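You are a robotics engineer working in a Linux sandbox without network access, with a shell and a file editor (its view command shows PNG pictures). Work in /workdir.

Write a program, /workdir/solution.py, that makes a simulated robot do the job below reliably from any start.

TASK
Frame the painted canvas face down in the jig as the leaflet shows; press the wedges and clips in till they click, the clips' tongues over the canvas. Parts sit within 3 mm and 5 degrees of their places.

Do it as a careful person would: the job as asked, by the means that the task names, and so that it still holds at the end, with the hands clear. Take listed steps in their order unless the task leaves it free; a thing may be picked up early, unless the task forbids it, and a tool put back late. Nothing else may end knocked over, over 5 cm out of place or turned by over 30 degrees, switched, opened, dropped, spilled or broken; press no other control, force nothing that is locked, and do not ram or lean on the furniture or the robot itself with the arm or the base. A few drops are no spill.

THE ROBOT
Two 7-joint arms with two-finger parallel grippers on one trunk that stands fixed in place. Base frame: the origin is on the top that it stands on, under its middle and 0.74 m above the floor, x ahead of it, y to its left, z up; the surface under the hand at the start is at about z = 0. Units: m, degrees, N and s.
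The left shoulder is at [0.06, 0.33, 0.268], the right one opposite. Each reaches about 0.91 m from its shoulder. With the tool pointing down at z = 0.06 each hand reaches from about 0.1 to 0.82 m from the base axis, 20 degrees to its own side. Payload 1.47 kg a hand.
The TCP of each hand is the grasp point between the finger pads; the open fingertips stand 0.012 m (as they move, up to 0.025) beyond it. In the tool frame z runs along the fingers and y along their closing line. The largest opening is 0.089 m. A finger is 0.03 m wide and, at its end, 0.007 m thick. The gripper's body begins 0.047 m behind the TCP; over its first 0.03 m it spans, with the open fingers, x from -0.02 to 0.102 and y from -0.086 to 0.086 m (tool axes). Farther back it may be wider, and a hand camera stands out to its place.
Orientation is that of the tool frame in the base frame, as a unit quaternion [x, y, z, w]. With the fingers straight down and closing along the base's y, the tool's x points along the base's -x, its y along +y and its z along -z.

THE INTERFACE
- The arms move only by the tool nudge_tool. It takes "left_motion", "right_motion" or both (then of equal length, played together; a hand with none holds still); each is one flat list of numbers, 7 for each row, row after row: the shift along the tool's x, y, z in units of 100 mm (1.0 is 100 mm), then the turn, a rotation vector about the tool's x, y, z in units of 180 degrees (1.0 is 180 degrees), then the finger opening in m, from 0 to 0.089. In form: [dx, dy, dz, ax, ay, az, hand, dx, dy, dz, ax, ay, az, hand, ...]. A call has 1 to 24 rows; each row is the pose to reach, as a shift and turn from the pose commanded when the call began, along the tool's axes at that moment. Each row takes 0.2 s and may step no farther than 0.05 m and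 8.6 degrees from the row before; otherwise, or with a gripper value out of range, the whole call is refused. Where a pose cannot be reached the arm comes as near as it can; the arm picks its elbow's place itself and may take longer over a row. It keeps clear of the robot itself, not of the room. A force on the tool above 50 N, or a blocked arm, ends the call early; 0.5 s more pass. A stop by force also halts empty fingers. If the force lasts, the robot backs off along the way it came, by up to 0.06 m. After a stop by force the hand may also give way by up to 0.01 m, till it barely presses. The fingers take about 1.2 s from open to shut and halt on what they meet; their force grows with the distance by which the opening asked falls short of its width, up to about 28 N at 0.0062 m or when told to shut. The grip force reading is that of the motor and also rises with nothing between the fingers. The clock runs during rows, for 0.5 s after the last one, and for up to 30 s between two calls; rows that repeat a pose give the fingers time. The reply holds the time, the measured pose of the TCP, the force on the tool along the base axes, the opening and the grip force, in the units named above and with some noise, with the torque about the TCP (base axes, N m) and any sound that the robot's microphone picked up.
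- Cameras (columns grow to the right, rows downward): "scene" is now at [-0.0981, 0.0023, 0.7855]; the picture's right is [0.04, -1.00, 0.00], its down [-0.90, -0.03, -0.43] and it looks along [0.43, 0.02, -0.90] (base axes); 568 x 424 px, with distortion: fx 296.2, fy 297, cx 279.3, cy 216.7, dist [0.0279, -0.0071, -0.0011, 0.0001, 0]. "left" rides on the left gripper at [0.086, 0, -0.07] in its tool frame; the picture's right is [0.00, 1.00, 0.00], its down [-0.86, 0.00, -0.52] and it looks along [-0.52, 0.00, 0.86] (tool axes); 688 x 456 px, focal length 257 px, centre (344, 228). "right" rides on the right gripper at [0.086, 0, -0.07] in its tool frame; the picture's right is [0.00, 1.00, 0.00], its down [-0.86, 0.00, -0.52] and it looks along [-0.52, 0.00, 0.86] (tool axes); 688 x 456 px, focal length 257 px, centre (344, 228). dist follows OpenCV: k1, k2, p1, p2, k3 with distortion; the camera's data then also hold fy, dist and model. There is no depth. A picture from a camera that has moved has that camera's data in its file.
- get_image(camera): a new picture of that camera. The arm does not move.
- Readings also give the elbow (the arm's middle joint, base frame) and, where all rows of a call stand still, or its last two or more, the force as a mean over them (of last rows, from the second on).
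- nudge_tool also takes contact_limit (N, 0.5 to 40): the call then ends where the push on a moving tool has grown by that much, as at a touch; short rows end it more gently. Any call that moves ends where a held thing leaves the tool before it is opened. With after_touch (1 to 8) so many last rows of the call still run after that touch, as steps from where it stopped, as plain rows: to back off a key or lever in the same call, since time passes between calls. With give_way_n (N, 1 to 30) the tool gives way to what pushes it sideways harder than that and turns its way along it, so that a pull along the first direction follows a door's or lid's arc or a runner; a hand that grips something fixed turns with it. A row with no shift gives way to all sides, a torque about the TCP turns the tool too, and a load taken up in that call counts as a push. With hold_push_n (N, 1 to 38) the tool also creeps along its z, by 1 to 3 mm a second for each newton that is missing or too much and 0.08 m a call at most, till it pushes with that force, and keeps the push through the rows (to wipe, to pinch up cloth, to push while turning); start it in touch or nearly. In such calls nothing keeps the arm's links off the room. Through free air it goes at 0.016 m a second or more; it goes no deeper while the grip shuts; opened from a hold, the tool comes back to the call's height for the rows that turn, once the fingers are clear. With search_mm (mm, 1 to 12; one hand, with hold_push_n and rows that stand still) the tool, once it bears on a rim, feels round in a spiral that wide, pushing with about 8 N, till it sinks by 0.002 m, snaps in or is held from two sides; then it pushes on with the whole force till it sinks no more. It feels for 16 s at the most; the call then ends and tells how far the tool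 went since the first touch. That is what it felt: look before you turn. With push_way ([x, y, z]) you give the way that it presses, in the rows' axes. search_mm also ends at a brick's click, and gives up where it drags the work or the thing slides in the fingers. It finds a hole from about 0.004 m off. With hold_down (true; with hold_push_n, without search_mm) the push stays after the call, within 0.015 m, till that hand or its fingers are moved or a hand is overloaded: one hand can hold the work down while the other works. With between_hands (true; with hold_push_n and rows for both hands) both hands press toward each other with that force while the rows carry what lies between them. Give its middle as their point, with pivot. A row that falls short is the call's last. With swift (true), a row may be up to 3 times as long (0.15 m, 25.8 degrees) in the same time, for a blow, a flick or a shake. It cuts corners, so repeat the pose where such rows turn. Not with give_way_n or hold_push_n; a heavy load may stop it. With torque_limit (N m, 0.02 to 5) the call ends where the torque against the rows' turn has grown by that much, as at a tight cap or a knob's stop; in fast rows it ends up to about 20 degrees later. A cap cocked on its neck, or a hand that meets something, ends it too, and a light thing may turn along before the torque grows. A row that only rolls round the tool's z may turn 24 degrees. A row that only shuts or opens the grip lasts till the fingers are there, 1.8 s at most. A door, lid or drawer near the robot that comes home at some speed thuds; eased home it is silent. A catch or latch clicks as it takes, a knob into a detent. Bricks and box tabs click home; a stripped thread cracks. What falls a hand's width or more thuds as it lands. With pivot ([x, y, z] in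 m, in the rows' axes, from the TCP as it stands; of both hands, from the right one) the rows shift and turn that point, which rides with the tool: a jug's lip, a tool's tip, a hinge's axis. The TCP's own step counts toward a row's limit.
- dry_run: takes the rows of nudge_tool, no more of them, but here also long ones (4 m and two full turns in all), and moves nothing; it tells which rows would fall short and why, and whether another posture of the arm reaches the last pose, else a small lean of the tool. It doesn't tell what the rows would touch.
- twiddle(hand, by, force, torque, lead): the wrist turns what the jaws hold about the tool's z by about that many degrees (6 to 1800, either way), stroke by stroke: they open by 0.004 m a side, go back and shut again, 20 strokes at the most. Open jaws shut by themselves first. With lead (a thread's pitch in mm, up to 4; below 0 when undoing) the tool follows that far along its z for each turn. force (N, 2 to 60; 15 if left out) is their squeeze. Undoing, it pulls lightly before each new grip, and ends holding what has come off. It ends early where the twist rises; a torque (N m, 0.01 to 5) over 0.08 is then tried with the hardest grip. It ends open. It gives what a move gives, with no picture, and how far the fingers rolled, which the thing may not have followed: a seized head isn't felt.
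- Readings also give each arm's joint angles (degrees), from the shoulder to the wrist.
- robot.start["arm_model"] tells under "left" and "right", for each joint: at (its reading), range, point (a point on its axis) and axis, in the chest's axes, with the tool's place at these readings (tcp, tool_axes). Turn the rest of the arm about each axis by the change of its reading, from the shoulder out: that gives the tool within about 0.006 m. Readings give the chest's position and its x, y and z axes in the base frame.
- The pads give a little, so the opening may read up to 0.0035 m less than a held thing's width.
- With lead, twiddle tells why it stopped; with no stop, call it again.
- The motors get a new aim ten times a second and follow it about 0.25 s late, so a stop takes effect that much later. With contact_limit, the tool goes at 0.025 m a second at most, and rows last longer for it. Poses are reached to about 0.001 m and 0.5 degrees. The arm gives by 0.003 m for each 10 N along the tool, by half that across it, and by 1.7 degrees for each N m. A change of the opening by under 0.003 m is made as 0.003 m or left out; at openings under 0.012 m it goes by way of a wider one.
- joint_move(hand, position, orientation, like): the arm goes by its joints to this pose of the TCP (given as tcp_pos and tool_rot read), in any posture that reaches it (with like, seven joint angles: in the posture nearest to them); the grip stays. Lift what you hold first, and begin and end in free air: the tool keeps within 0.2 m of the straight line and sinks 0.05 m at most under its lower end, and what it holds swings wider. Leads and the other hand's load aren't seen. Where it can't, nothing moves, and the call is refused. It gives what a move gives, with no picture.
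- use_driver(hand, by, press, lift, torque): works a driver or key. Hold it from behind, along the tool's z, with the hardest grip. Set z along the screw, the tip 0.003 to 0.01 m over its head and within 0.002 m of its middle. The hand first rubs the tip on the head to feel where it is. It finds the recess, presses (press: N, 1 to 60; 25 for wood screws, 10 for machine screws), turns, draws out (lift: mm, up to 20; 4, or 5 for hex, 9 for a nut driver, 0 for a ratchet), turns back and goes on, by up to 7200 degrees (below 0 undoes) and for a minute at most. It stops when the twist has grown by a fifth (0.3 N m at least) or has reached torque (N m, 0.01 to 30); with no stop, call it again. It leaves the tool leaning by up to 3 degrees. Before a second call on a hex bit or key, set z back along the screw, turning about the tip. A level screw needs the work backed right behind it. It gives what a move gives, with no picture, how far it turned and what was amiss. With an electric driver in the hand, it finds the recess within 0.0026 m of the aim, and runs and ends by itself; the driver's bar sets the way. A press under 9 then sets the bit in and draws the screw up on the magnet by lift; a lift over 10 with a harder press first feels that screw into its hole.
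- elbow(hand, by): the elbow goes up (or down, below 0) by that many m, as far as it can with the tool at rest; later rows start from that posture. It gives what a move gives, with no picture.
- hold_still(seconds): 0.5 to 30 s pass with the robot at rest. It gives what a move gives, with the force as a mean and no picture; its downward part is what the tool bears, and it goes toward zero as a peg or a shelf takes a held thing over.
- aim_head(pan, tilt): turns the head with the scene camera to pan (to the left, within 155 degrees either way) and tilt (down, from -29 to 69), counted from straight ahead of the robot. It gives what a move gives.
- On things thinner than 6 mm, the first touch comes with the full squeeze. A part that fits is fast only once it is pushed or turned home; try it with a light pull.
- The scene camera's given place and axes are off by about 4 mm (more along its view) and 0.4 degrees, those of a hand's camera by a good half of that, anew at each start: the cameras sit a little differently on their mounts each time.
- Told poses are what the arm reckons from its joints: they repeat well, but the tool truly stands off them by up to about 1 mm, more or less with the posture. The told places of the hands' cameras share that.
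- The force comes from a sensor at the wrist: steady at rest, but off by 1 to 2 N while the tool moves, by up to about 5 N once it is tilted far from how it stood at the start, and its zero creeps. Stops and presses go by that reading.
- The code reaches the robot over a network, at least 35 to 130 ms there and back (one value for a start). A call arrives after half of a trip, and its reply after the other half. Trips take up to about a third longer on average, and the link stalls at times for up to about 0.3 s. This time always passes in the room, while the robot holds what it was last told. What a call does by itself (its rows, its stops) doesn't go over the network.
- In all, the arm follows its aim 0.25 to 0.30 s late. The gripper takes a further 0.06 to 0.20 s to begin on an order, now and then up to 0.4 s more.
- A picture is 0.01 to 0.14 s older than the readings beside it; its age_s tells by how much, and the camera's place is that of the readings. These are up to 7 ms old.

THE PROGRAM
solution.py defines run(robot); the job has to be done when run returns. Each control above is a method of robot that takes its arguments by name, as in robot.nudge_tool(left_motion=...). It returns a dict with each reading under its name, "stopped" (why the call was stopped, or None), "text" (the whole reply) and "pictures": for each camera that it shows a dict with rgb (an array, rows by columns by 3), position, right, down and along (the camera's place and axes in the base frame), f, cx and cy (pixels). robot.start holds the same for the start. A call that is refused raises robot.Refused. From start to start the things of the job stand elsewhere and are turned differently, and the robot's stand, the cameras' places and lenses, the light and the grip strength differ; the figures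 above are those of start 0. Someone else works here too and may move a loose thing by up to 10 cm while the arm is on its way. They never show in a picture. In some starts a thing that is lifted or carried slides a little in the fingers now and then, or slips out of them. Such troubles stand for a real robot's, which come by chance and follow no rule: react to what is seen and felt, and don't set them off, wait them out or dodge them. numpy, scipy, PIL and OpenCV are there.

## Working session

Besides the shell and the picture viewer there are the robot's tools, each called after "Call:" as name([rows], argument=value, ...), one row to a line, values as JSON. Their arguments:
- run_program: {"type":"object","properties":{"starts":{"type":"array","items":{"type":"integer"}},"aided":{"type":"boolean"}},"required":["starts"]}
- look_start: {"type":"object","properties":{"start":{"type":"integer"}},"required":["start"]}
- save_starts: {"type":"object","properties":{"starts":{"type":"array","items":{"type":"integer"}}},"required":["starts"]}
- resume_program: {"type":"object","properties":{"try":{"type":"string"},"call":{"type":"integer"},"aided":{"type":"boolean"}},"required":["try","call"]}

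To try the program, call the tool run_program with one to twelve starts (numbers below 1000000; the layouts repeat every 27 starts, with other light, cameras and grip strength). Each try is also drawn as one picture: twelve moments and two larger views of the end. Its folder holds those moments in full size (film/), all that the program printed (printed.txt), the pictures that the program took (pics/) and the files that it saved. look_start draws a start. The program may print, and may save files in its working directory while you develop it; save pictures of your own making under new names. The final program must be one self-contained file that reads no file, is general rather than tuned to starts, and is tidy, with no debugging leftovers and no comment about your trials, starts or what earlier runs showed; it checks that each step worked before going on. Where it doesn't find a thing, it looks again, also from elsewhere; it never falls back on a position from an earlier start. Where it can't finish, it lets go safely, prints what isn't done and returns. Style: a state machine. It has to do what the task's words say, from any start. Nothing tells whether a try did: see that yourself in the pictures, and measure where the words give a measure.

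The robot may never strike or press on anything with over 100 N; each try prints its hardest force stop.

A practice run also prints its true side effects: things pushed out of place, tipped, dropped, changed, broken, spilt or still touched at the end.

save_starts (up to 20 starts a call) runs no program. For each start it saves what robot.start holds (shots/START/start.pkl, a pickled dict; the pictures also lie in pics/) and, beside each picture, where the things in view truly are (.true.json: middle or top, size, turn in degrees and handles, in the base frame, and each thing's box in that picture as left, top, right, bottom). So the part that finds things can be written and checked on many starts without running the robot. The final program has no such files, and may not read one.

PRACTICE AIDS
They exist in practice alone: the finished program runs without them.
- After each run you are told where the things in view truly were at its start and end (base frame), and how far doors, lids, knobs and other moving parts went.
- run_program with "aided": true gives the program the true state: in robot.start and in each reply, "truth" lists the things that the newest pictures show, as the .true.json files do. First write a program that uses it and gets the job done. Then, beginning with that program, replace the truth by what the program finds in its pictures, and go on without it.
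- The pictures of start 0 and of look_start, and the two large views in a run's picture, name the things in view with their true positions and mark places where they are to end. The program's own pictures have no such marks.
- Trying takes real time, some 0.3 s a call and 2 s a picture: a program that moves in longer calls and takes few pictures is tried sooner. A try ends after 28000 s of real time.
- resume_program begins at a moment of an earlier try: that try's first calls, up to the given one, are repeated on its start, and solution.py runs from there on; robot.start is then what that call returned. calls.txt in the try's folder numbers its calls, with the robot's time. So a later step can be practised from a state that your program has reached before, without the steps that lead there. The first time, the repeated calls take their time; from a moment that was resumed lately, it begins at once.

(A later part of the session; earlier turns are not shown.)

```bash
cd /workdir; cat src/c_vision.py
```

```text
# ------------------------------------------------------------------ pictures and edge fitting

BODY_ROW = 408      # the gripper's body fills the picture from about this row down
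MAT_COLOUR = np.array([0.82, 1.0, 0.71])


def camera_pose(picture):
    axes = np.c_[picture['right'], picture['down'], picture['along']]
    return make_pose(Rotation.from_matrix(axes).as_matrix(), 1000 * np.asarray(picture['position']))


def ramp(values, low, high):
    return np.clip((values - low) / (high - low), 0, 1)


def white_balance(rgb):
    """The gains that take a camera's colour cast out, judged by the lighter half of the green mat."""
    pixels = cv2.blur(rgb.astype(np.float32), (5, 5))[::4, ::4].reshape(-1, 3) + 1
    red, green, blue = pixels.T
    mat = pixels[(green > 1.12 * np.sqrt(red * blue)) & (green > 0.93 * red) & (green > 25)]
    if len(mat) < 0.03 * len(pixels):
        return np.ones(3, np.float32)
    colour = np.median(mat[mat[:, 1] >= np.median(mat[:, 1])], axis=0)
    return (MAT_COLOUR * colour[1] / colour).astype(np.float32)


def colour_shares(rgb):
    """For each pixel, how much it looks like the green mat, like wood, white or dark, and how it stands out."""
    red, green, blue = np.moveaxis(cv2.GaussianBlur(rgb, (0, 0), 0.6), 2, 0)
    light = (red + green + blue) / 3
    mat = ramp((green - (red + blue) / 2) / (light + 10), 0.06, 0.15) * ramp(green / (red + 1), 0.75, 0.85)
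    mat_light = np.median(light[mat > 0.9]) if (mat > 0.9).mean() > 0.03 else 65.0
    wood = (1 - mat) * ramp((red - blue) / (red + blue + 20), 0.15, 0.23) * ramp(light / mat_light, 0.6, 0.9)
    white = (1 - mat - wood) * ramp(light / min(mat_light, 100), 1.4, 1.9)
    usual = cv2.medianBlur(cv2.resize(light, None, fx=0.2, fy=0.2).clip(0, 255).astype(np.uint8), 21)
    relative = light / (cv2.resize(usual, light.shape[::-1]) + 1.0)
    return {'mat': mat, 'wood': wood, 'white': white, 'dark': 1 - mat - wood - white,
            'lighter': np.maximum(white, ramp(relative, 0.9, 1.15)), 'darker': ramp(relative, 1.1, 0.85)}


def sample_image(image, pixels):
    """Bilinear samples of an image at a two-dimensional array of (column, row) pairs."""
    return cv2.remap(image, pixels.astype(np.float32), None, cv2.INTER_LINEAR,
                     borderMode=cv2.BORDER_REPLICATE)


class View:
    """One picture of a hand camera, with the place from which it was taken."""

    def __init__(self, arm, picture):
        self.arm, self.opening = arm, arm.width
        self.told = make_pose(camera_pose(picture)[:3, :3] @ arm.mount[:3, :3].T, arm.pose[:3, 3] + arm.error)
        self.focal, self.centre = picture['f'], np.array([picture['cx'], picture['cy']]) - 0.5
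        self.rgb = picture['rgb']
        self.size = self.rgb.shape[:2]
        self.soft = cv2.GaussianBlur(np.sqrt(self.rgb.astype(np.float32) + 4), (0, 0), 0.6)
        self.grain = float(np.median(np.linalg.norm(np.diff(self.soft[:BODY_ROW:3], axis=1), axis=2)))
        self.colours = colour_shares(self.rgb * arm.gains)
        self.slopes = self._slopes()
        self.mat, self.plain = self._plain_regions()
        self.mask_hand()

    @property
    def tool(self):
        return shift(*-self.arm.error) @ self.told

    @property
    def camera(self):
        return self.tool @ self.arm.mount @ self.arm.correction

    @property
    def eye(self):
        return self.camera[:3, 3]

    def _slopes(self):
        """The change of colour along the rows and along the columns, in units of its usual size."""
        blurred = cv2.GaussianBlur(self.soft, (0, 0), 0.8)
        slopes = np.array([cv2.Sobel(blurred, -1, 1, 0), cv2.Sobel(blurred, -1, 0, 1)])
        return slopes / (np.median(np.sqrt((slopes[:, :BODY_ROW:2, ::2] ** 2).sum(axis=(0, 3)))) + 0.07)

    def _plain_regions(self):
        """Which pixels show the mat, also in shadow, and which lie on any wide surface without edges."""
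        calm = ((self.slopes ** 2).sum(axis=(0, 3)) < 2.2 ** 2).astype(np.uint8)
        labels = cv2.connectedComponents(cv2.erode(calm, np.ones((3, 3), np.uint8)), connectivity=4)[1]
        rays = (np.indices(self.size)[::-1].reshape(2, -1).T - self.centre) / self.focal
        depths = (self.eye[2] - 15) / np.maximum(-rays @ self.camera[2, :2] - self.camera[2, 2], 0.2)
        wide = np.bincount(labels.ravel(), (depths / self.focal) ** 2) > 900
        green = np.bincount(labels.ravel(), self.colours['mat'].ravel() - 0.4) > 0
        grown = [cv2.dilate((chosen[labels] & (labels > 0)).astype(np.uint8), np.ones((5, 5), np.uint8))
                 for chosen in (green, wide)]
        return [np.maximum(region, self.colours['mat']) for region in grown]

    def mask_hand(self):
        """Mark the pixels that show neither the hand nor the picture's border."""
        hand = self.silhouette(finger_corners(self.opening), self.tool, self.arm.slack)
        hand[BODY_ROW:], hand[:3], hand[:, :3], hand[:, -3:] = True, True, True, True
        self.free = ~hand

    def project(self, points):
        """The pixels of these points and their depths."""
        local = apply(inverse(self.camera), points)
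        return self.centre + self.focal * local[..., :2] / np.maximum(local[..., 2:], 5.0), local[..., 2]

    def ground(self, pixel, height):
        """The point at this height that a pixel shows."""
        ray = self.camera[:3, :3] @ np.r_[(np.asarray(pixel) - self.centre) / self.focal, 1.0]
        return self.eye + ray * (height - self.eye[2]) / min(ray[2], -0.05)

    def at(self, image, pixels):
        """The nearest values of a picture-sized array."""
        column, row = np.moveaxis(np.rint(pixels).astype(int), -1, 0)
        return image[row.clip(0, self.size[0] - 1), column.clip(0, self.size[1] - 1)]

    def shows(self, points, screens=()):
        """Whether these points are in the picture, with neither the hand nor a screen before them."""
        pixels, depth = self.project(points)
        shown = (depth > 20) & self.at(self.free, pixels)
        for solids in screens:
            shown[shown] = ~solids.hide(points[shown], self.eye)
        return shown

    def silhouette(self, corner_sets, pose, grow=0):
        """The pixels that these solids cover, widened by grow pixels."""
        mask = np.zeros(self.size, np.uint8)
        for corners in corner_sets:
            pixels, depth = self.project(apply(pose, corners))
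            if depth.max() > 20:
                outline = cv2.convexHull(np.rint(pixels * 16).astype(np.int32))
                cv2.fillConvexPoly(mask, outline, 1, shift=4)
        return cv2.dilate(mask, np.ones((2 * grow + 1,) * 2, np.uint8)) > 0

    def find_edges(self, pixels, normals, reach):
        """The offset along each normal to the most likely edge within reach, and that edge's weight."""
        offsets = np.arange(-reach - 1, reach + 1.01, 0.5)
        across = pixels[:, None] + offsets[:, None] * normals[:, None]
        along = normals[:, None, ::-1] * (-1.5, 1.5)
        profile = sum(sample_image(self.soft, across + k * along) for k in (-1, 0, 1)) / 3
        slope = np.linalg.norm(profile[:, 2:] - profile[:, :-2], axis=2)
        offsets, middle = offsets[2:-2], slope[:, 1:-1]
        peaks = (middle >= slope[:, :-2]) & (middle > slope[:, 2:])
        liking = peaks * np.sqrt(np.maximum(middle - self.grain, 0)) * np.exp(-(offsets / reach) ** 2)
        best, rows = liking.argmax(axis=1), np.arange(len(pixels))
        before, peak, after = (slope[rows, best + k] for k in range(3))
        fine = np.clip((before - after) / np.minimum(before - 2 * peak + after, -1e-6), -1, 1)
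        weight = np.clip((peak - 1.5 * self.grain - 0.05) / 0.7, 0, 1) * (liking.max(axis=1) > 0)
        return offsets[best] + 0.25 * fine, weight


@dataclass
class Edges:
    """Model edge points matched in one picture; gains are pixels across the edge for each mm."""
    points: np.ndarray
    gains: np.ndarray
    offsets: np.ndarray
    weights: np.ndarray
    outline: np.ndarray     # whether each lies where the surface turns away from the camera

    def jacobian(self, frame):
        """How the edges move in the picture when the model shifts and turns in this frame."""
        moments = np.cross(self.points - frame[:3, 3], self.gains)
        return np.c_[self.gains @ frame[:3, :3], moments @ frame[:3, :3]]


def match_edges(view, shape, pose, reach, screens=()):
    camera = view.camera
    seen, outline = shape.edges_seen(apply(inverse(pose), camera[:3, 3]))
    used = view.shows(apply(pose, shape.points[seen]), screens)
    points, tangents = apply(pose, shape.points[seen[used]]), shape.tangents[seen[used]] @ pose[:3, :3].T
    if not len(points):
        return Edges(points, points, np.zeros(0), np.zeros(0), outline[used])
    pixels, depth = view.project(points)
    along = view.project(points + 0.1 * tangents)[0] - pixels
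    normals = unit(along)[:, ::-1] * (-1, 1)
    gains = np.c_[normals * view.focal, -(normals * (pixels - view.centre)).sum(axis=1)] / depth[:, None]
    offsets, weights = view.find_edges(pixels, normals, reach)
    foreshortening = np.linalg.norm(along, axis=1) * depth / (0.1 * view.focal)
    return Edges(points, gains @ camera[:3, :3].T, offsets, weights * np.minimum(foreshortening, 1), outline[used])


def robust_step(jacobian, offsets, weights, spread, moved, scale):
    """A least-squares step that ignores stray edges and keeps to a prior with the given spread."""
    prior, step = (0.7 / spread) ** 2, np.zeros(len(spread))
    for widening in (3, 1.5, 1, 1):
        trust = weights / (1 + ((offsets - jacobian @ step) / (widening * scale)) ** 2) ** 2
        step = np.linalg.solve(jacobian.T @ (jacobian * trust[:, None]) + np.diag(prior),
                               jacobian.T @ (trust * offsets) - prior * moved)
    return step


def spread_of(shifts, turns):
    return np.maximum(np.r_[shifts, np.radians(turns)], 1e-6)


LYING = spread_of((10, 10, 0), (0, 0, 15))
FLOATING = spread_of((10, 10, 6), (0, 0, 15))
TUMBLED = spread_of((10, 10, 5), (10, 10, 15))
SETTLED = spread_of((0.5, 0.5, 0), (0, 0, 0.4))
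STEADY = spread_of((1, 0.1, 0.1), (0.1, 0.1, 0.1))
SLID = spread_of((4, 0.1, 1.5), (0.1, 0.3, 0.1))
SWUNG = spread_of((4, 0, 1.5), (0, 5, 0))


def edge_step(found, jacobians, spread, moved, reach):
    return robust_step(np.concatenate(jacobians), np.concatenate([edges.offsets for edges in found]),
                       np.concatenate([edges.weights for edges in found]), spread, moved, reach / 3)


def fit_pose(shape, pose, views, spread=LYING, reaches=(5, 4, 3, 2, 2), screens=(), axes=np.eye(3)):
    """Move a model onto its edges in the pictures; spread is its freedom along and about the axes."""
    moved = np.zeros(6)
    for reach in reaches:
        frame = make_pose(axes, apply(pose, shape.middle))
        found = [match_edges(view, shape, pose, reach, screens) for view in views]
        step = edge_step(found, [edges.jacobian(frame) for edges in found], spread, moved, reach)
        pose, moved = frame @ twist(step) @ inverse(frame) @ pose, moved + step
    return pose


def edge_support(shape, pose, view, screens=()):
    """The share of a model's edges that a picture bears out, for the worst of three directions."""
    edges = match_edges(view, shape, pose, 3, screens)
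    support = np.minimum(4 * edges.weights, 1) * np.exp(-(edges.offsets / 1.5) ** 2)
    bearing = (unit(edges.gains) @ pose[:3, :3]) ** 2 * np.where(edges.outline, 1.0, 0.3)[:, None]
    slack = 0.01 * bearing.sum() + 1e-6
    return ((support @ bearing + slack * support.sum() / max(len(support), 1)) / (bearing.sum(axis=0) + slack)).min()


def mean_support(shape, pose, view, screens=()):
    """The share of a model's edges that a picture bears out closely."""
    edges = match_edges(view, shape, pose, 3, screens)
    counts = np.where(edges.outline, 1.0, 0.3)
    return (np.minimum(4 * edges.weights, 1) * np.exp(-(edges.offsets / 1.2) ** 2)) @ counts / (counts.sum() + 1)


def fit_held(shape, held, view):
    """The pose of a part in the tool frame; it counts as slid or turned only on clear evidence."""
    tool, small = view.tool, shape.radius < 50
    best = fit_pose(shape, tool @ held, [view], STEADY if small else SWUNG, axes=tool[:3, :3])
    support = mean_support(shape, best, view)
    pitches = (0, -8, 8, -16, 16) if small else (0, -5, 5, -10, 10)
    for across, along, pitch in itertools.product((0, -5, 5), (0, 5), pitches) if support < 0.75 else ():
        slid = tool @ shift(across, 0, along + 18) @ turn(Y, pitch) @ shift(z=-18) @ held
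        pose = fit_pose(shape, slid, [view], SLID if small else SWUNG, (8, 6, 4, 3, 2, 2), axes=tool[:3, :3])
        rival = mean_support(shape, pose, view) - 0.1 - 0.1 * small * (pitch != 0)
        if rival > support:
            best, support = pose, rival
    if small:       # a picture hardly tells how far away a small part is
        ray, expected = (apply(pose, shape.middle) - view.eye for pose in (best, tool @ held))
        best = shift(*unit(ray) * np.linalg.norm(expected) - ray) @ best
    return inverse(tool) @ best, support


def has_shifted(shape, pose, view):
    """Whether a large part between the open fingers lies elsewhere along them than it should."""
    along = unit(np.cross(view.tool[:3, 1], Z))
    poses = [fit_pose(shape, shift(*way * along) @ pose, [view], reaches=(8, 6, 4, 3, 2))
             for way in range(-96, 97, 12)]
    best = max(poses, key=lambda each: mean_support(shape, each, view) - 0.05 * (apart(each, pose)[0] > 5))
    return apart(best, pose)[0] > 5


def calibrate(arm, jig_pose, views):
    """Find how a hand camera truly sits on its mount from pictures of the jig; gives the jig's pose."""
    spread = np.r_[LYING, spread_of((3, 3, 4), (0.4, 0.4, 0.4))]
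    moved = np.zeros(12)
    for reach in (10, 8, 6, 4, 3, 2, 2):
        frame = shift(*jig_pose[:3, 3])
        found = [match_edges(view, SHAPES['jig'], jig_pose, reach) for view in views]
        jacobians = [np.c_[edges.jacobian(frame), -edges.jacobian(view.camera)] for edges, view in zip(found, views)]
        step = edge_step(found, jacobians, spread, moved, reach)
        jig_pose, moved = frame @ twist(step[:6]) @ inverse(frame) @ jig_pose, moved + step
        arm.correction = arm.correction @ twist(step[6:])
    return jig_pose
```

```bash
cd /workdir; cat src/d_arm.py src/e_scene.py
```

```text
# ------------------------------------------------------------------ the arms

SWIVELS = np.radians([0, 30, -30, 60, -60, 90, -90])
LINK_RADII = np.array([85, 65, 65, 75, 62, 60, 58, 56, 54, 54, 48, 48, 48], float)
HAND_BALLS, HAND_RADII = np.array([(0, 0, -110), (32.0, 0, -100), (0, 0, -20)]), np.array([60.0, 90.0, 60.0])
ARM_GAP = 182.0         # the robot keeps the middle lines of its two arms this far apart
DOWNWARD = turn(Y, 180)


class Arm:
    """One arm: its kinematics, its latest readings and the calls that move it."""

    def __init__(self, robot, name):
        self.robot, self.name = robot, name
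        start = robot.start
        model, chest = start['arm_model'][name], np.array(start['chest position'])
        self.zero, self.limits = np.radians(model['at']), np.radians(model['range'])
        self.pivots, self.axes = 1000 * (model['point'] + chest), unit(np.array(model['axis']))
        self.crosses = np.cross(np.eye(3), self.axes[:, None])
        self.zero_pose = make_pose(Rotation.from_matrix(np.transpose(model['tool_axes'])).as_matrix(),
                                   1000 * (model['tcp'] + chest))
        self.base, self.sense = self.pivots[0] * (1, 1, 0), np.sign(self.axes[0, 2])
        self.side = np.sign(self.base[1])
        self.error = np.zeros(3)        # how far the told TCP stands off the true one
        self.clicks = 0
        self.note(start)
        self.aim = self.pose            # the pose that was last commanded; rows count from it
        self.asked = min(self.width, WIDEST)
        self.mount = inverse(self.pose) @ camera_pose(start['pictures'][name])
        self.correction, self.slack = np.eye(4), 10
        self.gains = white_balance(start['pictures'][name]['rgb'])
        self.home = self.postures(shift(300, 620 * self.side, 330) @ turn(Z, 180 + 50 * self.side) @ DOWNWARD)[0]

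    def note(self, reply):
        self.reply = reply
        self.pose = make_pose(Rotation.from_quat(reply[self.name + '_tool_rot']).as_matrix(),
                              1000 * np.array(reply[self.name + '_tcp_pos']) - self.error)
        self.joints = np.radians(reply[self.name + '_joint angles'])
        self.width = 1000 * reply[self.name + '_grip_width']
        self.force = np.array(reply[self.name + '_ft_force'])
        self.clicks += 'snap' in reply.get('heard', '') or 'click' in reply.get('heard', '')
        return reply

    def forward(self, joints):
        """The tool poses, joint pivots and joint axes for rows of joint angles in radians."""
        poses = np.tile(np.eye(4), (len(joints), 1, 1))
        rotation, offset = poses[:, :3, :3], poses[:, :3, 3]
        pivots, axes = [], []
        for angle, pivot, axis, cross in zip((joints - self.zero).T, self.pivots, self.axes, self.crosses):
            pivots.append(rotation @ pivot + offset)
            axes.append(rotation @ axis)
            angle = angle[:, None, None]
            rotation[:] = rotation @ (np.eye(3) + np.sin(angle) * cross + (1 - np.cos(angle)) * (cross @ cross))
            offset[:] = pivots[-1] - rotation @ pivot
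        return poses @ self.zero_pose, np.stack(pivots, axis=1), np.stack(axes, axis=1)

    def solve(self, goals, seeds):
        """Joint angles near the seeds, with the third joint kept, and whether each reaches its goal."""
        joints, moving = np.array(seeds, float), [0, 1, 3, 4, 5, 6]
        for _ in range(25):
            poses, pivots, axes = self.forward(joints)
            twists = np.cross(poses[:, :3, :3], goals[..., :3, :3], axis=-2).sum(axis=2) / 2
            error = np.c_[goals[..., :3, 3] - poses[:, :3, 3], 300 * twists]
            if np.abs(error).max() < 0.05:
                break
            rows = np.concatenate([np.cross(axes, poses[:, None, :3, 3] - pivots), 300 * axes], 2)[:, moving]
            step = np.linalg.solve(rows @ rows.transpose(0, 2, 1) + 30 * np.eye(6), rows @ error[..., None])[..., 0]
            joints[:, moving] += step / np.maximum(1, np.abs(step).max(axis=1, keepdims=True) / 0.5)
        facing = (poses[:, :3, :3] * goals[..., :3, :3]).sum(axis=(1, 2)) > 2
        return joints, facing & (np.abs(error).max(axis=1) < 0.5)

    def comfortable(self, joints):
        """Whether postures keep off the joint limits, the stretched elbow and the straight wrist."""
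        margin = np.minimum(joints - self.limits[:, 0], self.limits[:, 1] - joints).min(axis=-1)
        return (margin > math.radians(5)) & (joints[..., 3] > 0.6) & (np.abs(joints[..., 5]) > 0.25)

    def postures(self, goal):
        """The comfortable postures that put the tool at the goal, the upright elbow first."""
        wrist = apply(goal, (0, 0, -250)) - self.base
        upright = align(goal[:3, 2], -Z) @ goal
        bearing, heading = math.atan2(wrist[1], wrist[0]), math.atan2(-upright[0, 1], upright[1, 1])
        seeds = [(self.sense * bearing - 0.8 * swivel, 0, swivel, 2.2, 0, 0.9,
                  self.sense * (bearing - heading) + np.pi) for swivel in SWIVELS]
        joints, reached = self.solve(goal, seeds)
        joints = (joints + np.pi) % (2 * np.pi) - np.pi
        return joints[reached & self.comfortable(joints)]

    def balls(self, joints):
        """The tool poses, and the centres of balls that cover the links and then the hand."""
        poses, pivots, axes = self.forward(joints)
        shoulder, elbow, wrist = pivots[:, 1], pivots[:, 3], pivots[:, 4]
        back = axes[:, 4] * np.sign(((elbow - wrist) * axes[:, 4]).sum(axis=1, keepdims=True))
        centres = ([shoulder + share * (elbow - shoulder) for share in (0, 0.35, 0.7, 1)]
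                   + [wrist + length * back for length in (320, 240, 160, 80)]
                   + [wrist + side * axes[:, 5] for side in (-35, 35)])
        in_tool = np.r_[[(0, 0, -270), (0, 0, -225), (0, 0, -180)], HAND_BALLS]
        return poses, np.concatenate([np.stack(centres, axis=1), apply_many(poses, in_tool)], axis=1)

    def glide(self, *goals, step=20.0, rest=1, **options):
        """Move the tool in straight lines through the goals, in one call."""
        start, marks = inverse(self.aim), [np.zeros(6)]
        for goal in goals:
            first, last = marks[-1], untwist(start @ goal)
            count = max(np.linalg.norm((last - first)[:3]) / step, np.linalg.norm((last - first)[3:]) / 0.13, 1)
            count = min(math.ceil(count), (24 - rest) // len(goals))
            marks += [first + (last - first) * (k + 1) / count for k in range(count)]
        rows = [np.r_[mark[:3] / 100, mark[3:] / np.pi, self.asked / 1000] for mark in marks[1:] + marks[-1:] * rest]
        return self._call(self.robot.nudge_tool, goals[-1], **{self.name + '_motion': np.ravel(rows).tolist()}, **options)

    def swing(self, joints, pose, splits=2):
        """Go by the joints to a posture, which puts the tool at this pose; if refused, in two halves."""
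        try:
            return self._call(self.robot.joint_move, pose, hand=self.name,
                              position=((pose[:3, 3] + self.error) / 1000).tolist(),
                              orientation=Rotation.from_matrix(pose[:3, :3]).as_quat().tolist(),
                              like=np.degrees(joints).tolist())
        except Trouble:
            if not splits:
                raise
        halfway = (self.joints + joints) / 2
        reply = self.swing(halfway, self.forward(halfway[None])[0][0], splits - 1)
        return reply if reply['stopped'] else self.swing(joints, pose, splits - 1)

    def revise(self, error):
        """Take a newly measured offset of the told TCP into account."""
        self.error, self.pose, self.aim = self.error + error, shift(*-error) @ self.pose, shift(*-error) @ self.aim

    def grip(self, opening, rest=0):
        self.asked = float(np.clip(opening, 0, WIDEST))
        return self.glide(self.aim, rest=rest)

    def look(self):
        view = View(self, self.robot.get_image(camera=self.name)['pictures'][self.name])
        self.pose = view.tool
        return view

    def _call(self, control, goal, **arguments):
        try:
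            reply = self.note(control(**arguments))
        except self.robot.Refused as refusal:
            raise Trouble(f'the {self.name} arm refused a move: {refusal}') from refusal
        if reply['stopped']:
            way = goal[:3, 3] - self.aim[:3, 3]
            share = np.clip((self.pose[:3, 3] - self.aim[:3, 3]) @ way / max(way @ way, 1e-6), 0, 1)
            goal = self.aim @ twist(share * untwist(inverse(self.aim) @ goal))
        distance, angle = apart(self.pose, goal)
        self.aim = self.pose if distance > 1.5 or angle > 1 else goal
        return reply


# ------------------------------------------------------------------ what stands on the bench

COUNTS = {'leaflet': 1, 'jig': 1, 'canvas': 1, 'block': 1, 'moulding': 4, 'clip': 4, 'wedge': 4}
COLOURS = {'leaflet': 'white', 'jig': 'dark', 'canvas': 'white', 'block': 'wood', 'moulding': 'wood',
           'clip': 'lighter', 'wedge': 'darker', 'pad': 'dark'}
SMALL = ('clip', 'wedge')
# The directions, in a part's own frame, that can point up when it lies still.
RESTS = {'clip': [Y, -Y, -Z, X, unit(np.array([-15.5, 0, 27]))], 'wedge': [Z, -Z, Y, X]}
GOOD_MATCH = 0.45
MAP_STEP = 5.0
TOLERANCE = {'moulding': 2.8, 'canvas': 3.2, 'clip': 2.2}       # how far a corner may seem off its place
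IN_HAND, FIXED = ('hand', 0), ('bench', 0)


def rectangle(x0, x1, y0, y1):
    return [(x0, y0), (x1, y0), (x1, y1), (x0, y1)]


def square(half):
    return rectangle(-half, half, -half, half)


# Large things as seen from above: a height, the headings to try, and patches that have
# (1) or lack (-1) the thing's colour, painted in this order.
PLANS = {
    'leaflet': (0, range(-40, 41, 3), [(rectangle(-30, 20, -240, 240), -1), (rectangle(0, 20, -211, 211), 1)]),
    'jig': (PLATE_TOP, range(0, 90, 3), [(square(150), -1), (square(124), 1)]),
    'canvas': (21, range(0, 90, 5), [(square(100), -1), (square(76), 1), (square(51), -1), (square(42), 0)]),
    'moulding': (BACK_TOP, range(0, 180, 4), [(rectangle(-118, 118, -33, 33), -1), (rectangle(-95, 95, -17, 17), 1)]),
}


@dataclass(eq=False)
class Thing:
    kind: str
    pose: np.ndarray
    score: float = 0.0
    seen_from: float = np.inf       # the distance of the look that gave its pose
    seat: tuple = None              # where it has been put: see Scene.seat_pose, IN_HAND and FIXED
    clicked: bool = False
    failures: int = 0
    perched: bool = False           # whether it lies on something else than the mat, perhaps aslant

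    @property
    def shape(self):
        return SHAPES[self.kind]

    @property
    def middle(self):
        return apply(self.pose, self.shape.middle)

    @property
    def loose(self):
        return self.seat is None or self.seat[0] == 'block'

    @property
    def framed(self):
        return self.seat is not None and self.seat[0] == self.kind

    def distance(self, points):
        return self.shape.coarse.moved(self.pose).distance(points).min()


def resting(kind, up, height=0.0):
    """The pose of a part that lies at this height with that direction up, its middle over the origin."""
    shape, pose = SHAPES[kind], align(up, Z)
    middle = apply(pose, shape.middle)
    return shift(-middle[0], -middle[1], height - apply(pose, shape.corners)[:, 2].min()) @ pose


def skin_in_view(kind, pose, view, screens):
    """The pixels of a thing's surface that a picture shows, which of them face up, and their share."""
    shape = SHAPES[kind]
    every = max(1, len(shape.skin) // 500)
    points, normals = apply(pose, shape.skin[::every]), shape.skin_normals[::every] @ pose[:3, :3].T
    facing = (unit(view.eye - points) * normals).sum(axis=1) > 0.2
    facing[facing] = ~shape.solids.moved(pose).hide(points[facing], view.eye)
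    points, normals = points[facing], normals[facing]
    shown = view.shows(points, screens)
    return view.project(points[shown])[0], normals[shown, 2] > 0.45, shown.sum() / max(len(shown), 1)


def mat_around(kind, pose, view, screens):
    """How much of the bench just around a thing's foot looks like the mat."""
    corners = apply(pose, SHAPES[kind].corners)
    outline = cv2.convexHull(corners[corners[:, 2] < 45, :2].astype(np.float32))[:, 0].astype(float)
    sides = np.roll(outline, -1, axis=0) - outline
    outward = unit(sides)[:, ::-1] * (1, -1) * (24 if kind == 'canvas' else 9)
    points = np.concatenate([start + out + np.arange(0, 1, 8 / max(np.linalg.norm(side), 8))[:, None] * side
                             for start, out, side in zip(outline, outward, sides)])
    points = np.c_[points, np.full(len(points), 0.5)]
    points = points[view.shows(points, [SHAPES[kind].coarse.moved(pose), *screens])]
    return (view.at(view.mat, view.project(points)[0]).sum() + 1) / (len(points) + 1)


def match_score(kind, pose, view, screens):
    """How well edges bear a thing out, from 0 to 1, how well its colour does, and how much is in view."""
    pixels, on_top, share = skin_in_view(kind, pose, view, screens)
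    if not on_top.any():
        return 0.0, 0.0, 0.0
    solid = 1 - view.at(view.colours['mat'], pixels).mean()
    coloured = min(1.0, view.at(view.colours[COLOURS[kind]], pixels[on_top]).mean() / 0.6)
    return edge_support(SHAPES[kind], pose, view, screens) * solid, coloured, share


def template_poses(kind, view, unknown, count):
    """The likeliest poses of a large thing, from a map of the picture as if seen from above."""
    height, headings, patches = PLANS[kind]
    cells = np.arange(-560, 561, MAP_STEP)
    origin = view.ground(view.centre, height)
    points = origin + np.stack([*np.meshgrid(cells, cells), np.zeros((len(cells),) * 2)], axis=-1)
    pixels, depth = view.project(points)
    evidence = (2 * view.colours[COLOURS[kind]] - 1) * unknown - (view.free & ~unknown) * 0.5
    chart = sample_image(evidence.astype(np.float32), pixels) * (depth > 20)
    half = int(max(np.linalg.norm(patch, axis=1).max() for patch, _ in patches) / MAP_STEP) + 1
    answers = []
    for heading in headings:
        stencil = np.zeros((2 * half + 1,) * 2, np.float32)
        for patch, value in patches:
            corners = np.array(patch) @ turn(Z, heading)[:2, :2].T / MAP_STEP + half
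            cv2.fillPoly(stencil, [np.rint(16 * corners).astype(np.int32)], value, shift=4)
        stencil /= np.where(stencil > 0, (stencil > 0).sum(), 2 * (stencil < 0).sum())
        answers.append(cv2.filter2D(chart, -1, stencil, borderType=cv2.BORDER_CONSTANT))
    answers, poses = np.array(answers), []
    for _ in range(count):
        index, row, column = np.unravel_index(answers.argmax(), answers.shape)
        if answers[index, row, column] < 0.55:
            break
        poses.append(shift(*points[row, column, :2], PAD_TOP * (kind == 'canvas')) @ turn(Z, headings[index]))
        similar = np.abs((np.array(headings) - headings[index] + 45) % 90 - 45) < 25
        answers[similar, max(row - 6, 0):row + 7, max(column - 6, 0):column + 7] = -1
< truncated lines 282-385 >
...The (pose, seat, cost) of every way to put a part into a seat that nothing else is in."""
        kind, loose = thing.kind, [other for other in self.things if other.loose and other is not thing]
        seats = [(kind, number) for number in range(COUNTS[kind]) if not self.seated((kind, number))]
        return [(pose, seat, 0.0) for seat in seats for pose in likenesses(kind, self.seat_pose(seat))
                if all(other.distance(apply(shift(z=lift) @ pose, thing.shape.skin)) > -2.5
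                       for other in loose for lift in (0, 8, 16))]

    def stations(self, thing, pose, moves_left):
        """The (pose, seat, cost) of places where a part can be put down to be gripped anew."""
        kind, shape, places = thing.kind, thing.shape, []
        if kind == 'clip' and self.one('block') and pose[2, 2] < 0.95:
            for hole in range(len(BLOCK_HOLES)):
                seat = self.seat_pose(('block', hole))
                if all(other is thing or other.kind == 'block' or other.distance(seat[None, :3, 3] + 6 * Z) > 32
                       for other in self.things):
                    places += [(seat @ turn(Z, heading), ('block', hole), 0.0) for heading in range(0, 360, 30)]
        ups = [up for up in RESTS.get(kind, [Z])[:4] if kind != 'clip' or moves_left > 1]
        ups = [up for up in ups if moves_left > 1 or up[2] > 0.95]
        for rank, spot in enumerate(self.free_spots(thing, shape.radius + 30) if ups else []):
            places += [(shift(*spot) @ turn(Z, heading) @ resting(kind, up), None, 2 + 0.3 * rank)
                       for up in ups for heading in range(0, 360, 45)]
        return places

    def free_spots(self, thing, radius):
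        """A few spots of bare mat, well apart and within easy reach, the handiest for both arms first."""
        bare = self.on_mat & (self.solids([thing]).distance(self.cells + 2 * Z) > 0)
        grid = bare.reshape(len(np.unique(self.cells[:, 0])), -1).astype(np.uint8)
        room = 20 * cv2.distanceTransform(np.pad(grid, 1), cv2.DIST_L2, 5)[1:-1, 1:-1].ravel() - 10
        strains = [np.maximum(np.abs(np.linalg.norm(self.cells - arm.base, axis=1) - 450) - 160, 0) for arm in self.arms]
        costs = np.sum(strains, axis=0) + np.linalg.norm(self.cells - self.one('jig').middle, axis=1) / 5
        costs[(room < radius) | (self.solids([thing]).distance(self.cells + 2 * Z) < 0.7 * radius)] = np.inf
        spots = []
        while len(spots) < 5 and np.isfinite(costs.min()):
            spots.append(self.cells[costs.argmin()])
            costs[np.linalg.norm(self.cells - spots[-1], axis=1) < 120] = np.inf
        return spots

    def sweep(self):
        """Spots from which to see the loose parts again and then the whole mat, row by row."""
        mat = self.cells[self.on_mat]
        grid = [np.array([x, y, 0.0]) for k, y in enumerate(range(-720, 721, 240)) for x in (130, 330, 530)[::(-1) ** k]]
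        return [spot for spot in grid if not len(mat) or np.linalg.norm(mat - spot, axis=1).min() < 90]

    @staticmethod
    def carries(thing, tool):
        """Whether the hand works on top of this thing, so that it may come very close to it."""
        return thing.kind == 'block' and thing.distance(apply(tool, [(0, 0, 25)])) < 18 and tool[2, 3] > BLOCK_TOP + 12

    def solids(self, without=()):
        return Solids.joined([self.fixed] + [thing.shape.coarse.moved(thing.pose)
                                             for thing in self.things if thing not in without])

    def screens(self, *without):
        """What may hide a thing from the camera: everything else."""
        return [self.solids(without)]

    def obstacles(self, without=()):
        """What the arms must avoid; till the leaflet is found, it may stand anywhere."""
        unseen = [] if self.one('leaflet') else [Solids.around([box((-100, 900), (-1200, 1200), (0, 262))])]
        return Solids.joined([self.solids(without)] + unseen)

    def find_landmarks(self, view):
        """Look for the jig and the leaflet with a camera whose true place is not known yet."""
        for kind in ('leaflet', 'jig'):
            if not self.one(kind):
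                self._find_large(kind, view, FLOATING)

    def locate(self, view):
        """Correct the arm's told position against the jig and the frame, then the mouldings in it."""
        framed, moved = [thing for thing in self.of_kind('moulding') if thing.framed], np.zeros(6)
        for reach in (6, 4, 3, 2):
            found = [match_edges(view, thing.shape, thing.pose, reach, self.screens(thing))
                     for thing in framed + [self.one('jig')]]
            step = edge_step(found, [edges.jacobian(np.eye(4)) for edges in found],
                             spread_of((0.5, 0.5, 0.1), (0, 0, 0)), moved, reach)
            moved += step
            view.arm.revise(step[:3])
        for thing in framed:
            self.refit(thing, view, SETTLED)

    def refit(self, thing, view, spread):
        thing.pose = fit_pose(thing.shape, thing.pose, [view], spread, (6, 4, 3, 2, 2), self.screens(thing))

    def sits(self, thing, view):
        """Whether a picture shows a part in its seat; if not, its pose becomes the one that is seen."""
        screens, corners = self.screens(thing), thing.shape.corners
        pose = fit_pose(thing.shape, thing.pose, [view], screens=screens)
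        seat = nearest_likeness(thing.kind, self.seat_pose(thing.seat), pose)
        score, _, share = match_score(thing.kind, pose, view, screens)
        off = np.linalg.norm((apply(pose, corners) - apply(seat, corners))[:, :2], axis=1).max()
        print('sits', thing.kind, d6(seat, pose), round(off, 1), round(score, 2), round(share, 2))
        if off > TOLERANCE[thing.kind]:
            thing.pose = pose
        return share < 0.25 or score > 0.3 and off <= TOLERANCE[thing.kind]

    def lose(self, thing):
        if thing in self.things:
            self.things.remove(thing)
            self.lost.append(thing)

    def observe(self, view, wanted=None, sought=None):
        """Update the loose things that a picture shows, drop those that have gone and add new ones.

        The wanted thing stays only if the picture bears it out. A missing part of the sought kind
        is also looked for on top of other things.
        """
        doubted = [thing for thing in self.things if thing.loose and self._in_doubt(thing, view)]
        self.things = [thing for thing in self.things if thing not in doubted]
        known = len(self.things)
        for kind in PLANS:
            if any(COLOURS[other] == 'wood' if kind == 'moulding' else other == kind for other in self.missing()):
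                self._find_large(kind, view)
        while self._find_small(view):
            pass
        found = self.things[known:]
        for thing in doubted:
            self._settle(thing, view, found, thing is wanted)
        if sought in self.missing():
            (self._find_perched if sought in SMALL else self._find_large)(sought, view, TUMBLED)
        shown = view.shows(self.cells, self.screens()) & (np.linalg.norm(self.cells - view.eye, axis=1) < 650)
        self.on_mat[shown] = view.at(view.mat, view.project(self.cells[shown])[0]) > 0.5

    def _in_doubt(self, thing, view):
        """Whether a thing is sought anew: as it is not where it was, or is small and now seen from nearer."""
        distance = np.linalg.norm(thing.middle - view.eye)
        share = skin_in_view(thing.kind, thing.pose, view, self.screens(thing))[2]
        if distance > 600 or share < 0.4:
            return False
        if thing.kind in SMALL and not thing.seat and share > 0.7 and distance / share < 0.8 * thing.seen_from:
            return True
        return self._track(thing, view, self.screens(thing)) < GOOD_MATCH

    def _track(self, thing, view, screens):
        """Fit a thing near its known pose and give the score; a good fit from near enough is kept."""
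        distance = np.linalg.norm(thing.middle - view.eye)
        wide = int(np.clip(1200 / distance, 3, 9))
        pose = fit_pose(thing.shape, thing.pose, [view], TUMBLED if thing.perched else LYING, (wide, wide, 3, 2, 2), screens)
        score, _, share = match_score(thing.kind, pose, view, screens)
        if score >= GOOD_MATCH and (distance < 1.2 * share * thing.seen_from or apart(pose, thing.pose)[0] > distance / 80):
            thing.pose, thing.score, thing.seen_from = pose, score, distance / share
        return score

    def _settle(self, thing, view, found, strict):
        """Decide whether a doubted thing is one of those just found, is as it was, or has gone."""
        rivals = [new for new in found if new.distance(thing.middle[None]) < 4 or new.kind == thing.kind
                  and (np.linalg.norm(new.middle - thing.middle) < thing.shape.radius or COUNTS[new.kind] == 1)]
        rival = min(rivals, key=lambda new: np.linalg.norm(new.middle - thing.middle), default=None)
        screens = self.screens(rival)
        pixels = skin_in_view(thing.kind, thing.pose, view, screens)[0]
        score = self._track(thing, view, screens)
        if rival:
            found.remove(rival)
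            if rival.score > score and rival.kind != thing.kind:
                return self.lost.append(thing)
            if rival.score > score:
                vars(thing).update(vars(rival), failures=thing.failures)
            self.things.remove(rival)
        elif score < GOOD_MATCH and thing.kind != 'leaflet' and (
                strict or view.at(view.colours['mat'], pixels).sum() >= 0.4 * len(pixels)):
            return self.lost.append(thing)
        return self.things.append(thing)

    def _unknown(self, view, grow, kinds=SHAPES):
        """The pixels that no known thing of these kinds accounts for."""
        unknown = view.free & ~view.silhouette(self.posts, np.eye(4))
        for thing in self.things:
            if thing.kind in kinds:
                unknown &= ~view.silhouette(thing.shape.corner_sets, thing.pose, grow)
        return unknown

    def _best(self, trials, view, reaches, spread):
        """Fit each (kind, pose) and keep the best as a new thing, if the picture bears it out."""
        screens, found = self.screens(), []
        for kind, pose in trials:
            shape = SHAPES[kind]
            pose = fit_pose(shape, pose, [view], spread, reaches, screens)
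            score, coloured, share = match_score(kind, pose, view, screens)
            if (score * coloured > GOOD_MATCH and share > (0.3 if kind == 'leaflet' else 0.55)
                    and mat_around(kind, pose, view, screens) > 0.45
                    and (kind not in SMALL or screens[0].distance(apply(pose, shape.points[::5])).min() > -2.5)):
                found.append(Thing(kind, pose, score * coloured, perched=spread is TUMBLED))
                found[-1].seen_from = np.linalg.norm(found[-1].middle - view.eye) / share
        best = max(found, key=lambda thing: thing.score - 0.15 * (thing.kind == 'wedge' and thing.pose[2, 2] < 0.9),
                   default=None)
        if best:
            self.things.append(best)
        return best

    def _lift(self, points):
        """How far these points have to rise to be clear of all things."""
        lifts = np.arange(0, 50, 1.0)
        sunk = self.solids().distance(points + lifts[:, None, None] * Z).min(axis=1) < -0.5
        return lifts[sunk].max() + 1 if sunk.any() else 0.0

    def _find_large(self, kind, view, spread=LYING):
        alike = [other for other in SHAPES if COLOURS[other] == COLOURS[kind]] + ['canvas', 'leaflet']
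        unknown = self._unknown(view, 1, alike)
        for pose in template_poses(kind, view, unknown, 2 * COUNTS[kind] + 3):
            pixels = skin_in_view(kind, pose, view, ())[0]
            if len(pixels) and view.at(unknown, pixels).mean() > 0.6:
                trials = [(kind, pose)]
                if kind == 'moulding':
                    trials = [('block', pose)] + [(kind, pose @ half @ shift(along, -17))
                                                  for half in QUARTERS[::2] for along in (-8, 8)]
                if spread is TUMBLED:
                    ray = (view.eye - pose[:3, 3]) / view.eye[2]
                    trials = [(kind, shift(*share * ray * self._lift(apply(pose, SHAPES[kind].skin[::9]))) @ pose)
                              for kind, pose in trials for share in (0, 0.5, 1)]
                reaches = (12, 10, 8, 5, 4, 3, 2) if kind == 'leaflet' or spread is TUMBLED else (6, 5, 4, 3, 2)
                found = self._best(trials, view, reaches, spread)
                if found and kind == 'canvas' and not self.of_kind('pad'):
                    self.things.append(Thing('pad', shift(z=-PAD_TOP) @ found.pose, seat=FIXED))
                if found:
                    unknown = self._unknown(view, 1, alike)

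    def _find_small(self, view):
        """Try each blob on the mat that no known thing accounts for; tells whether one may hold a further part."""
        evidence, more = ((1 - 2 * view.mat) * self._unknown(view, 2)).astype(np.float32), False
        for pixel, blob, area in blobs(view, evidence > 0):
            lighter = view.colours['lighter'][blob].mean()
            trials = [(kind, pose) for kind, likely in (('clip', lighter > 0.08), ('wedge', lighter < 0.25)) if likely
                      for pose in small_poses(kind, view, evidence, pixel, 0.0)]
            found = self._best(trials, view, (3, 3, 2, 2), LYING)
            if found:
                left = blob & ~view.silhouette(found.shape.corner_sets, found.pose, 2)
                more |= 70 < area * left.sum() / blob.sum() < 0.8 * area
        return more

    def _find_perched(self, kind, view, spread):
        """Look for a small part on top of other things, where a picture has edges that they don't have."""
        unknown = self._unknown(view, 2, ('leaflet', *SMALL)).astype(np.uint8)
        for thing in self.things:
            points = apply(thing.pose, thing.shape.points[thing.shape.edges_seen(apply(inverse(thing.pose), view.eye))[0]])
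            for pixel in view.project(points[view.shows(points, self.screens(thing))])[0]:
                cv2.circle(unknown, np.rint(pixel).astype(int), 4, 0, -1)
        evidence = ((1 - 2 * view.plain) * unknown).astype(np.float32)
        marks = cv2.morphologyEx((evidence > 0).astype(np.uint8), cv2.MORPH_OPEN, np.ones((4, 4), np.uint8))
        for pixel, _, _ in blobs(view, cv2.morphologyEx(marks, cv2.MORPH_CLOSE, np.ones((11, 11), np.uint8))):
            if kind in self.missing():
                spot = view.ground(pixel, 8 + self._lift(view.ground(pixel, 25)[None] * (1, 1, 0)))
                heights = {self._lift((spot * (1, 1, 0) + offset)[None]) for offset in box((-8, 0, 8), (-8, 0, 8), (0.6,))}
                trials = [(kind, pose) for height in heights for pose in small_poses(kind, view, evidence, pixel, height)]
                self._best(trials, view, (4, 3, 3, 2, 2), spread)
```

```bash
cd /workdir; sed -n 128,240p src/e_scene.py
```

```text
            break
        poses.append(shift(*points[row, column, :2], PAD_TOP * (kind == 'canvas')) @ turn(Z, headings[index]))
        similar = np.abs((np.array(headings) - headings[index] + 45) % 90 - 45) < 25
        answers[similar, max(row - 6, 0):row + 7, max(column - 6, 0):column + 7] = -1
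    return poses


def edge_answers(view, pixels, known):
    """For eight directions, how much each of these pixels looks like a new edge across that direction."""
    slopes = np.array([sample_image(slope, pixels) for slope in view.slopes])
    normals = circle(1.0, sides=16)[:8]
    sizes = np.linalg.norm(np.tensordot(normals, slopes, 1), axis=3)
    answers = ramp(sizes, 2, 6) * (sizes / (sizes.max(axis=0) + 1e-6)) ** 4
    answers = np.where(view.at(known, pixels), 0.4, answers).astype(np.float32)
    return np.array([cv2.GaussianBlur(cv2.dilate(answer, np.ones((2, 2), np.uint8)), (3, 3), 0) for answer in answers])


def blobs(view, marked):
    """The middle pixel, mask and area of each patch of marked pixels that may be a small part."""
    marked = cv2.morphologyEx(marked.astype(np.uint8), cv2.MORPH_OPEN, np.ones((3, 3), np.uint8))
    _, labels, stats, centres = cv2.connectedComponentsWithStats(marked)
    for label in range(1, len(centres)):
        spot = view.ground(centres[label], 8)
        area = stats[label, cv2.CC_STAT_AREA] * (view.project(spot)[1] / view.focal) ** 2
        if 70 < area < 2500 and np.linalg.norm(spot - view.eye) < 600:
            yield centres[label], labels == label, area


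def small_poses(kind, view, evidence, pixel, height, count=4):
    """The likeliest poses of a small part near a pixel, by its outline and its edges."""
    shape, spot = SHAPES[kind], view.ground(pixel, height + 8)
    half = int(1.3 * view.focal * shape.radius / view.project(spot)[1]) + 4
    scale = min(1.0, 30 / half)
    size, reach = round(half * scale), round(0.6 * half * scale)
    cells = np.arange(-size - reach, size + reach + 1) / scale
    pixels = pixel + np.stack(np.meshgrid(cells, cells), axis=-1)
    patch = sample_image(evidence, pixels)
    windows = sliding_window_view(edge_answers(view, pixels, evidence == 0), (2 * reach + 1,) * 2, axis=(1, 2))
    trials = []
    for up, heading in itertools.product(RESTS[kind], range(0, 360, 12)):
        pose = shift(*spot[:2]) @ turn(Z, heading) @ resting(kind, up, height)
        stencil = np.zeros((2 * size + 1,) * 2, np.uint8)
        for corners in shape.corner_sets:
            outline = (view.project(apply(pose, corners))[0] - pixel) * scale + size
            cv2.fillConvexPoly(stencil, cv2.convexHull(np.rint(16 * outline).astype(np.int32)), 1, shift=4)
        weights = 2.0 * stencil - cv2.dilate(stencil, np.ones((5, 5), np.uint8))
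        answer = cv2.matchTemplate(patch, weights.astype(np.float32), cv2.TM_CCORR) / np.abs(weights).sum()
        chosen, outline = shape.edges_seen(apply(inverse(pose), view.eye), 3)
        ends = [view.project(apply(pose, shape.points[chosen] + k * shape.tangents[chosen]))[0] for k in (0, 1)]
        along = ends[1] - ends[0]
        directions = (np.arctan2(along[:, 0], -along[:, 1]) % np.pi * 8 / np.pi).astype(int) % 8
        column, row = np.rint((ends[0] - pixel) * scale + size).astype(int).clip(0, 2 * size).T
        weights = np.linalg.norm(along, axis=1) * np.where(outline, 1.0, 0.3)
        answer = answer + 2 * np.tensordot(weights / weights.sum(), windows[directions, row, column], 1)
        _, value, _, corner = cv2.minMaxLoc(answer)
        moved = view.ground(pixel + cells[np.array(corner) + size], height + 8) - spot
        trials.append((value, shift(*moved) @ pose))
    poses = []
    for value, pose in sorted(trials, key=lambda trial: -trial[0])[:40]:
        if len(poses) < count and value > 1.0 and all(
                apart(nearest_likeness(kind, pose, other), other)[1] > 25 for other in poses):
            poses.append(pose)
    return poses


class Scene:
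    """The things found so far, kept up to date with every picture."""

    def __init__(self, arms):
        self.arms, self.things, self.lost = arms, [], []
        self.posts = [prism(circle(66, *arm.base[:2]), 0, 340) for arm in arms]
        self.posts += [box((arm.base[0] - 115, arm.base[0]), arm.base[1] + (-30, 30) * np.ones(2), (0, 70))
                       for arm in arms]
        self.posts.append(prism(circle(52), 0, 800, circle(60, -50)))
        self.fixed = Solids.around(self.posts)
        self.cells = box(np.arange(-60, 760, 20), np.arange(-900, 901, 20), (0,))
        self.on_mat = np.zeros(len(self.cells), bool)

    def of_kind(self, kind):
        return [thing for thing in self.things if thing.kind == kind]

    def one(self, kind):
        return max(self.of_kind(kind), key=lambda thing: thing.score, default=None)

    def missing(self):
        return [kind for kind, count in COUNTS.items() if len(self.of_kind(kind)) < count]

    def seated(self, seat):
        return next((thing for thing in self.things if thing.seat == seat), None)

    def seat_pose(self, seat):
        """Where a part belongs. Seats are (kind, number), and ('block', hole) holds a clip for a while."""
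        kind, number = seat
        if kind == 'block':
            return self.one('block').pose @ shift(BLOCK_HOLES[number], 0, BLOCK_TOP)
        if kind == 'moulding':
            return self.one('jig').pose @ QUARTERS[number] @ shift(0, -FRAME_HALF - 0.1, PLATE_TOP)
        sides = [self.seated(('moulding', k)).pose for k in range(4)]
        if kind == 'clip':
            return sides[number] @ shift(0, HOLE_INSET, BACK_TOP) @ turn(Z, 90)
        if kind == 'wedge':
            inset = POCKET_ALONG / 2 ** 0.5
            return mean_pose([sides[number] @ shift(FRAME_HALF - inset, inset, POCKET_FLOOR) @ turn(Z, 45),
                              sides[(number + 1) % 4] @ shift(inset - FRAME_HALF, inset, POCKET_FLOOR) @ turn(Z, -45)])
        return mean_pose([side @ shift(0, FRAME_HALF, LIP_TOP) @ quarter.T for side, quarter in zip(sides, QUARTERS)])

    def open_seats(self, thing):
        """The (pose, seat, cost) of every way to put a part into a seat that nothing else is in."""
        kind, loose = thing.kind, [other for other in self.things if other.loose and other is not thing]
        seats = [(kind, number) for number in range(COUNTS[kind]) if not self.seated((kind, number))]
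        return [(pose, seat, 0.0) for seat in seats for pose in likenesses(kind, self.seat_pose(seat))
                if all(other.distance(apply(shift(z=lift) @ pose, thing.shape.skin)) > -2.5
                       for other in loose for lift in (0, 8, 16))]
```

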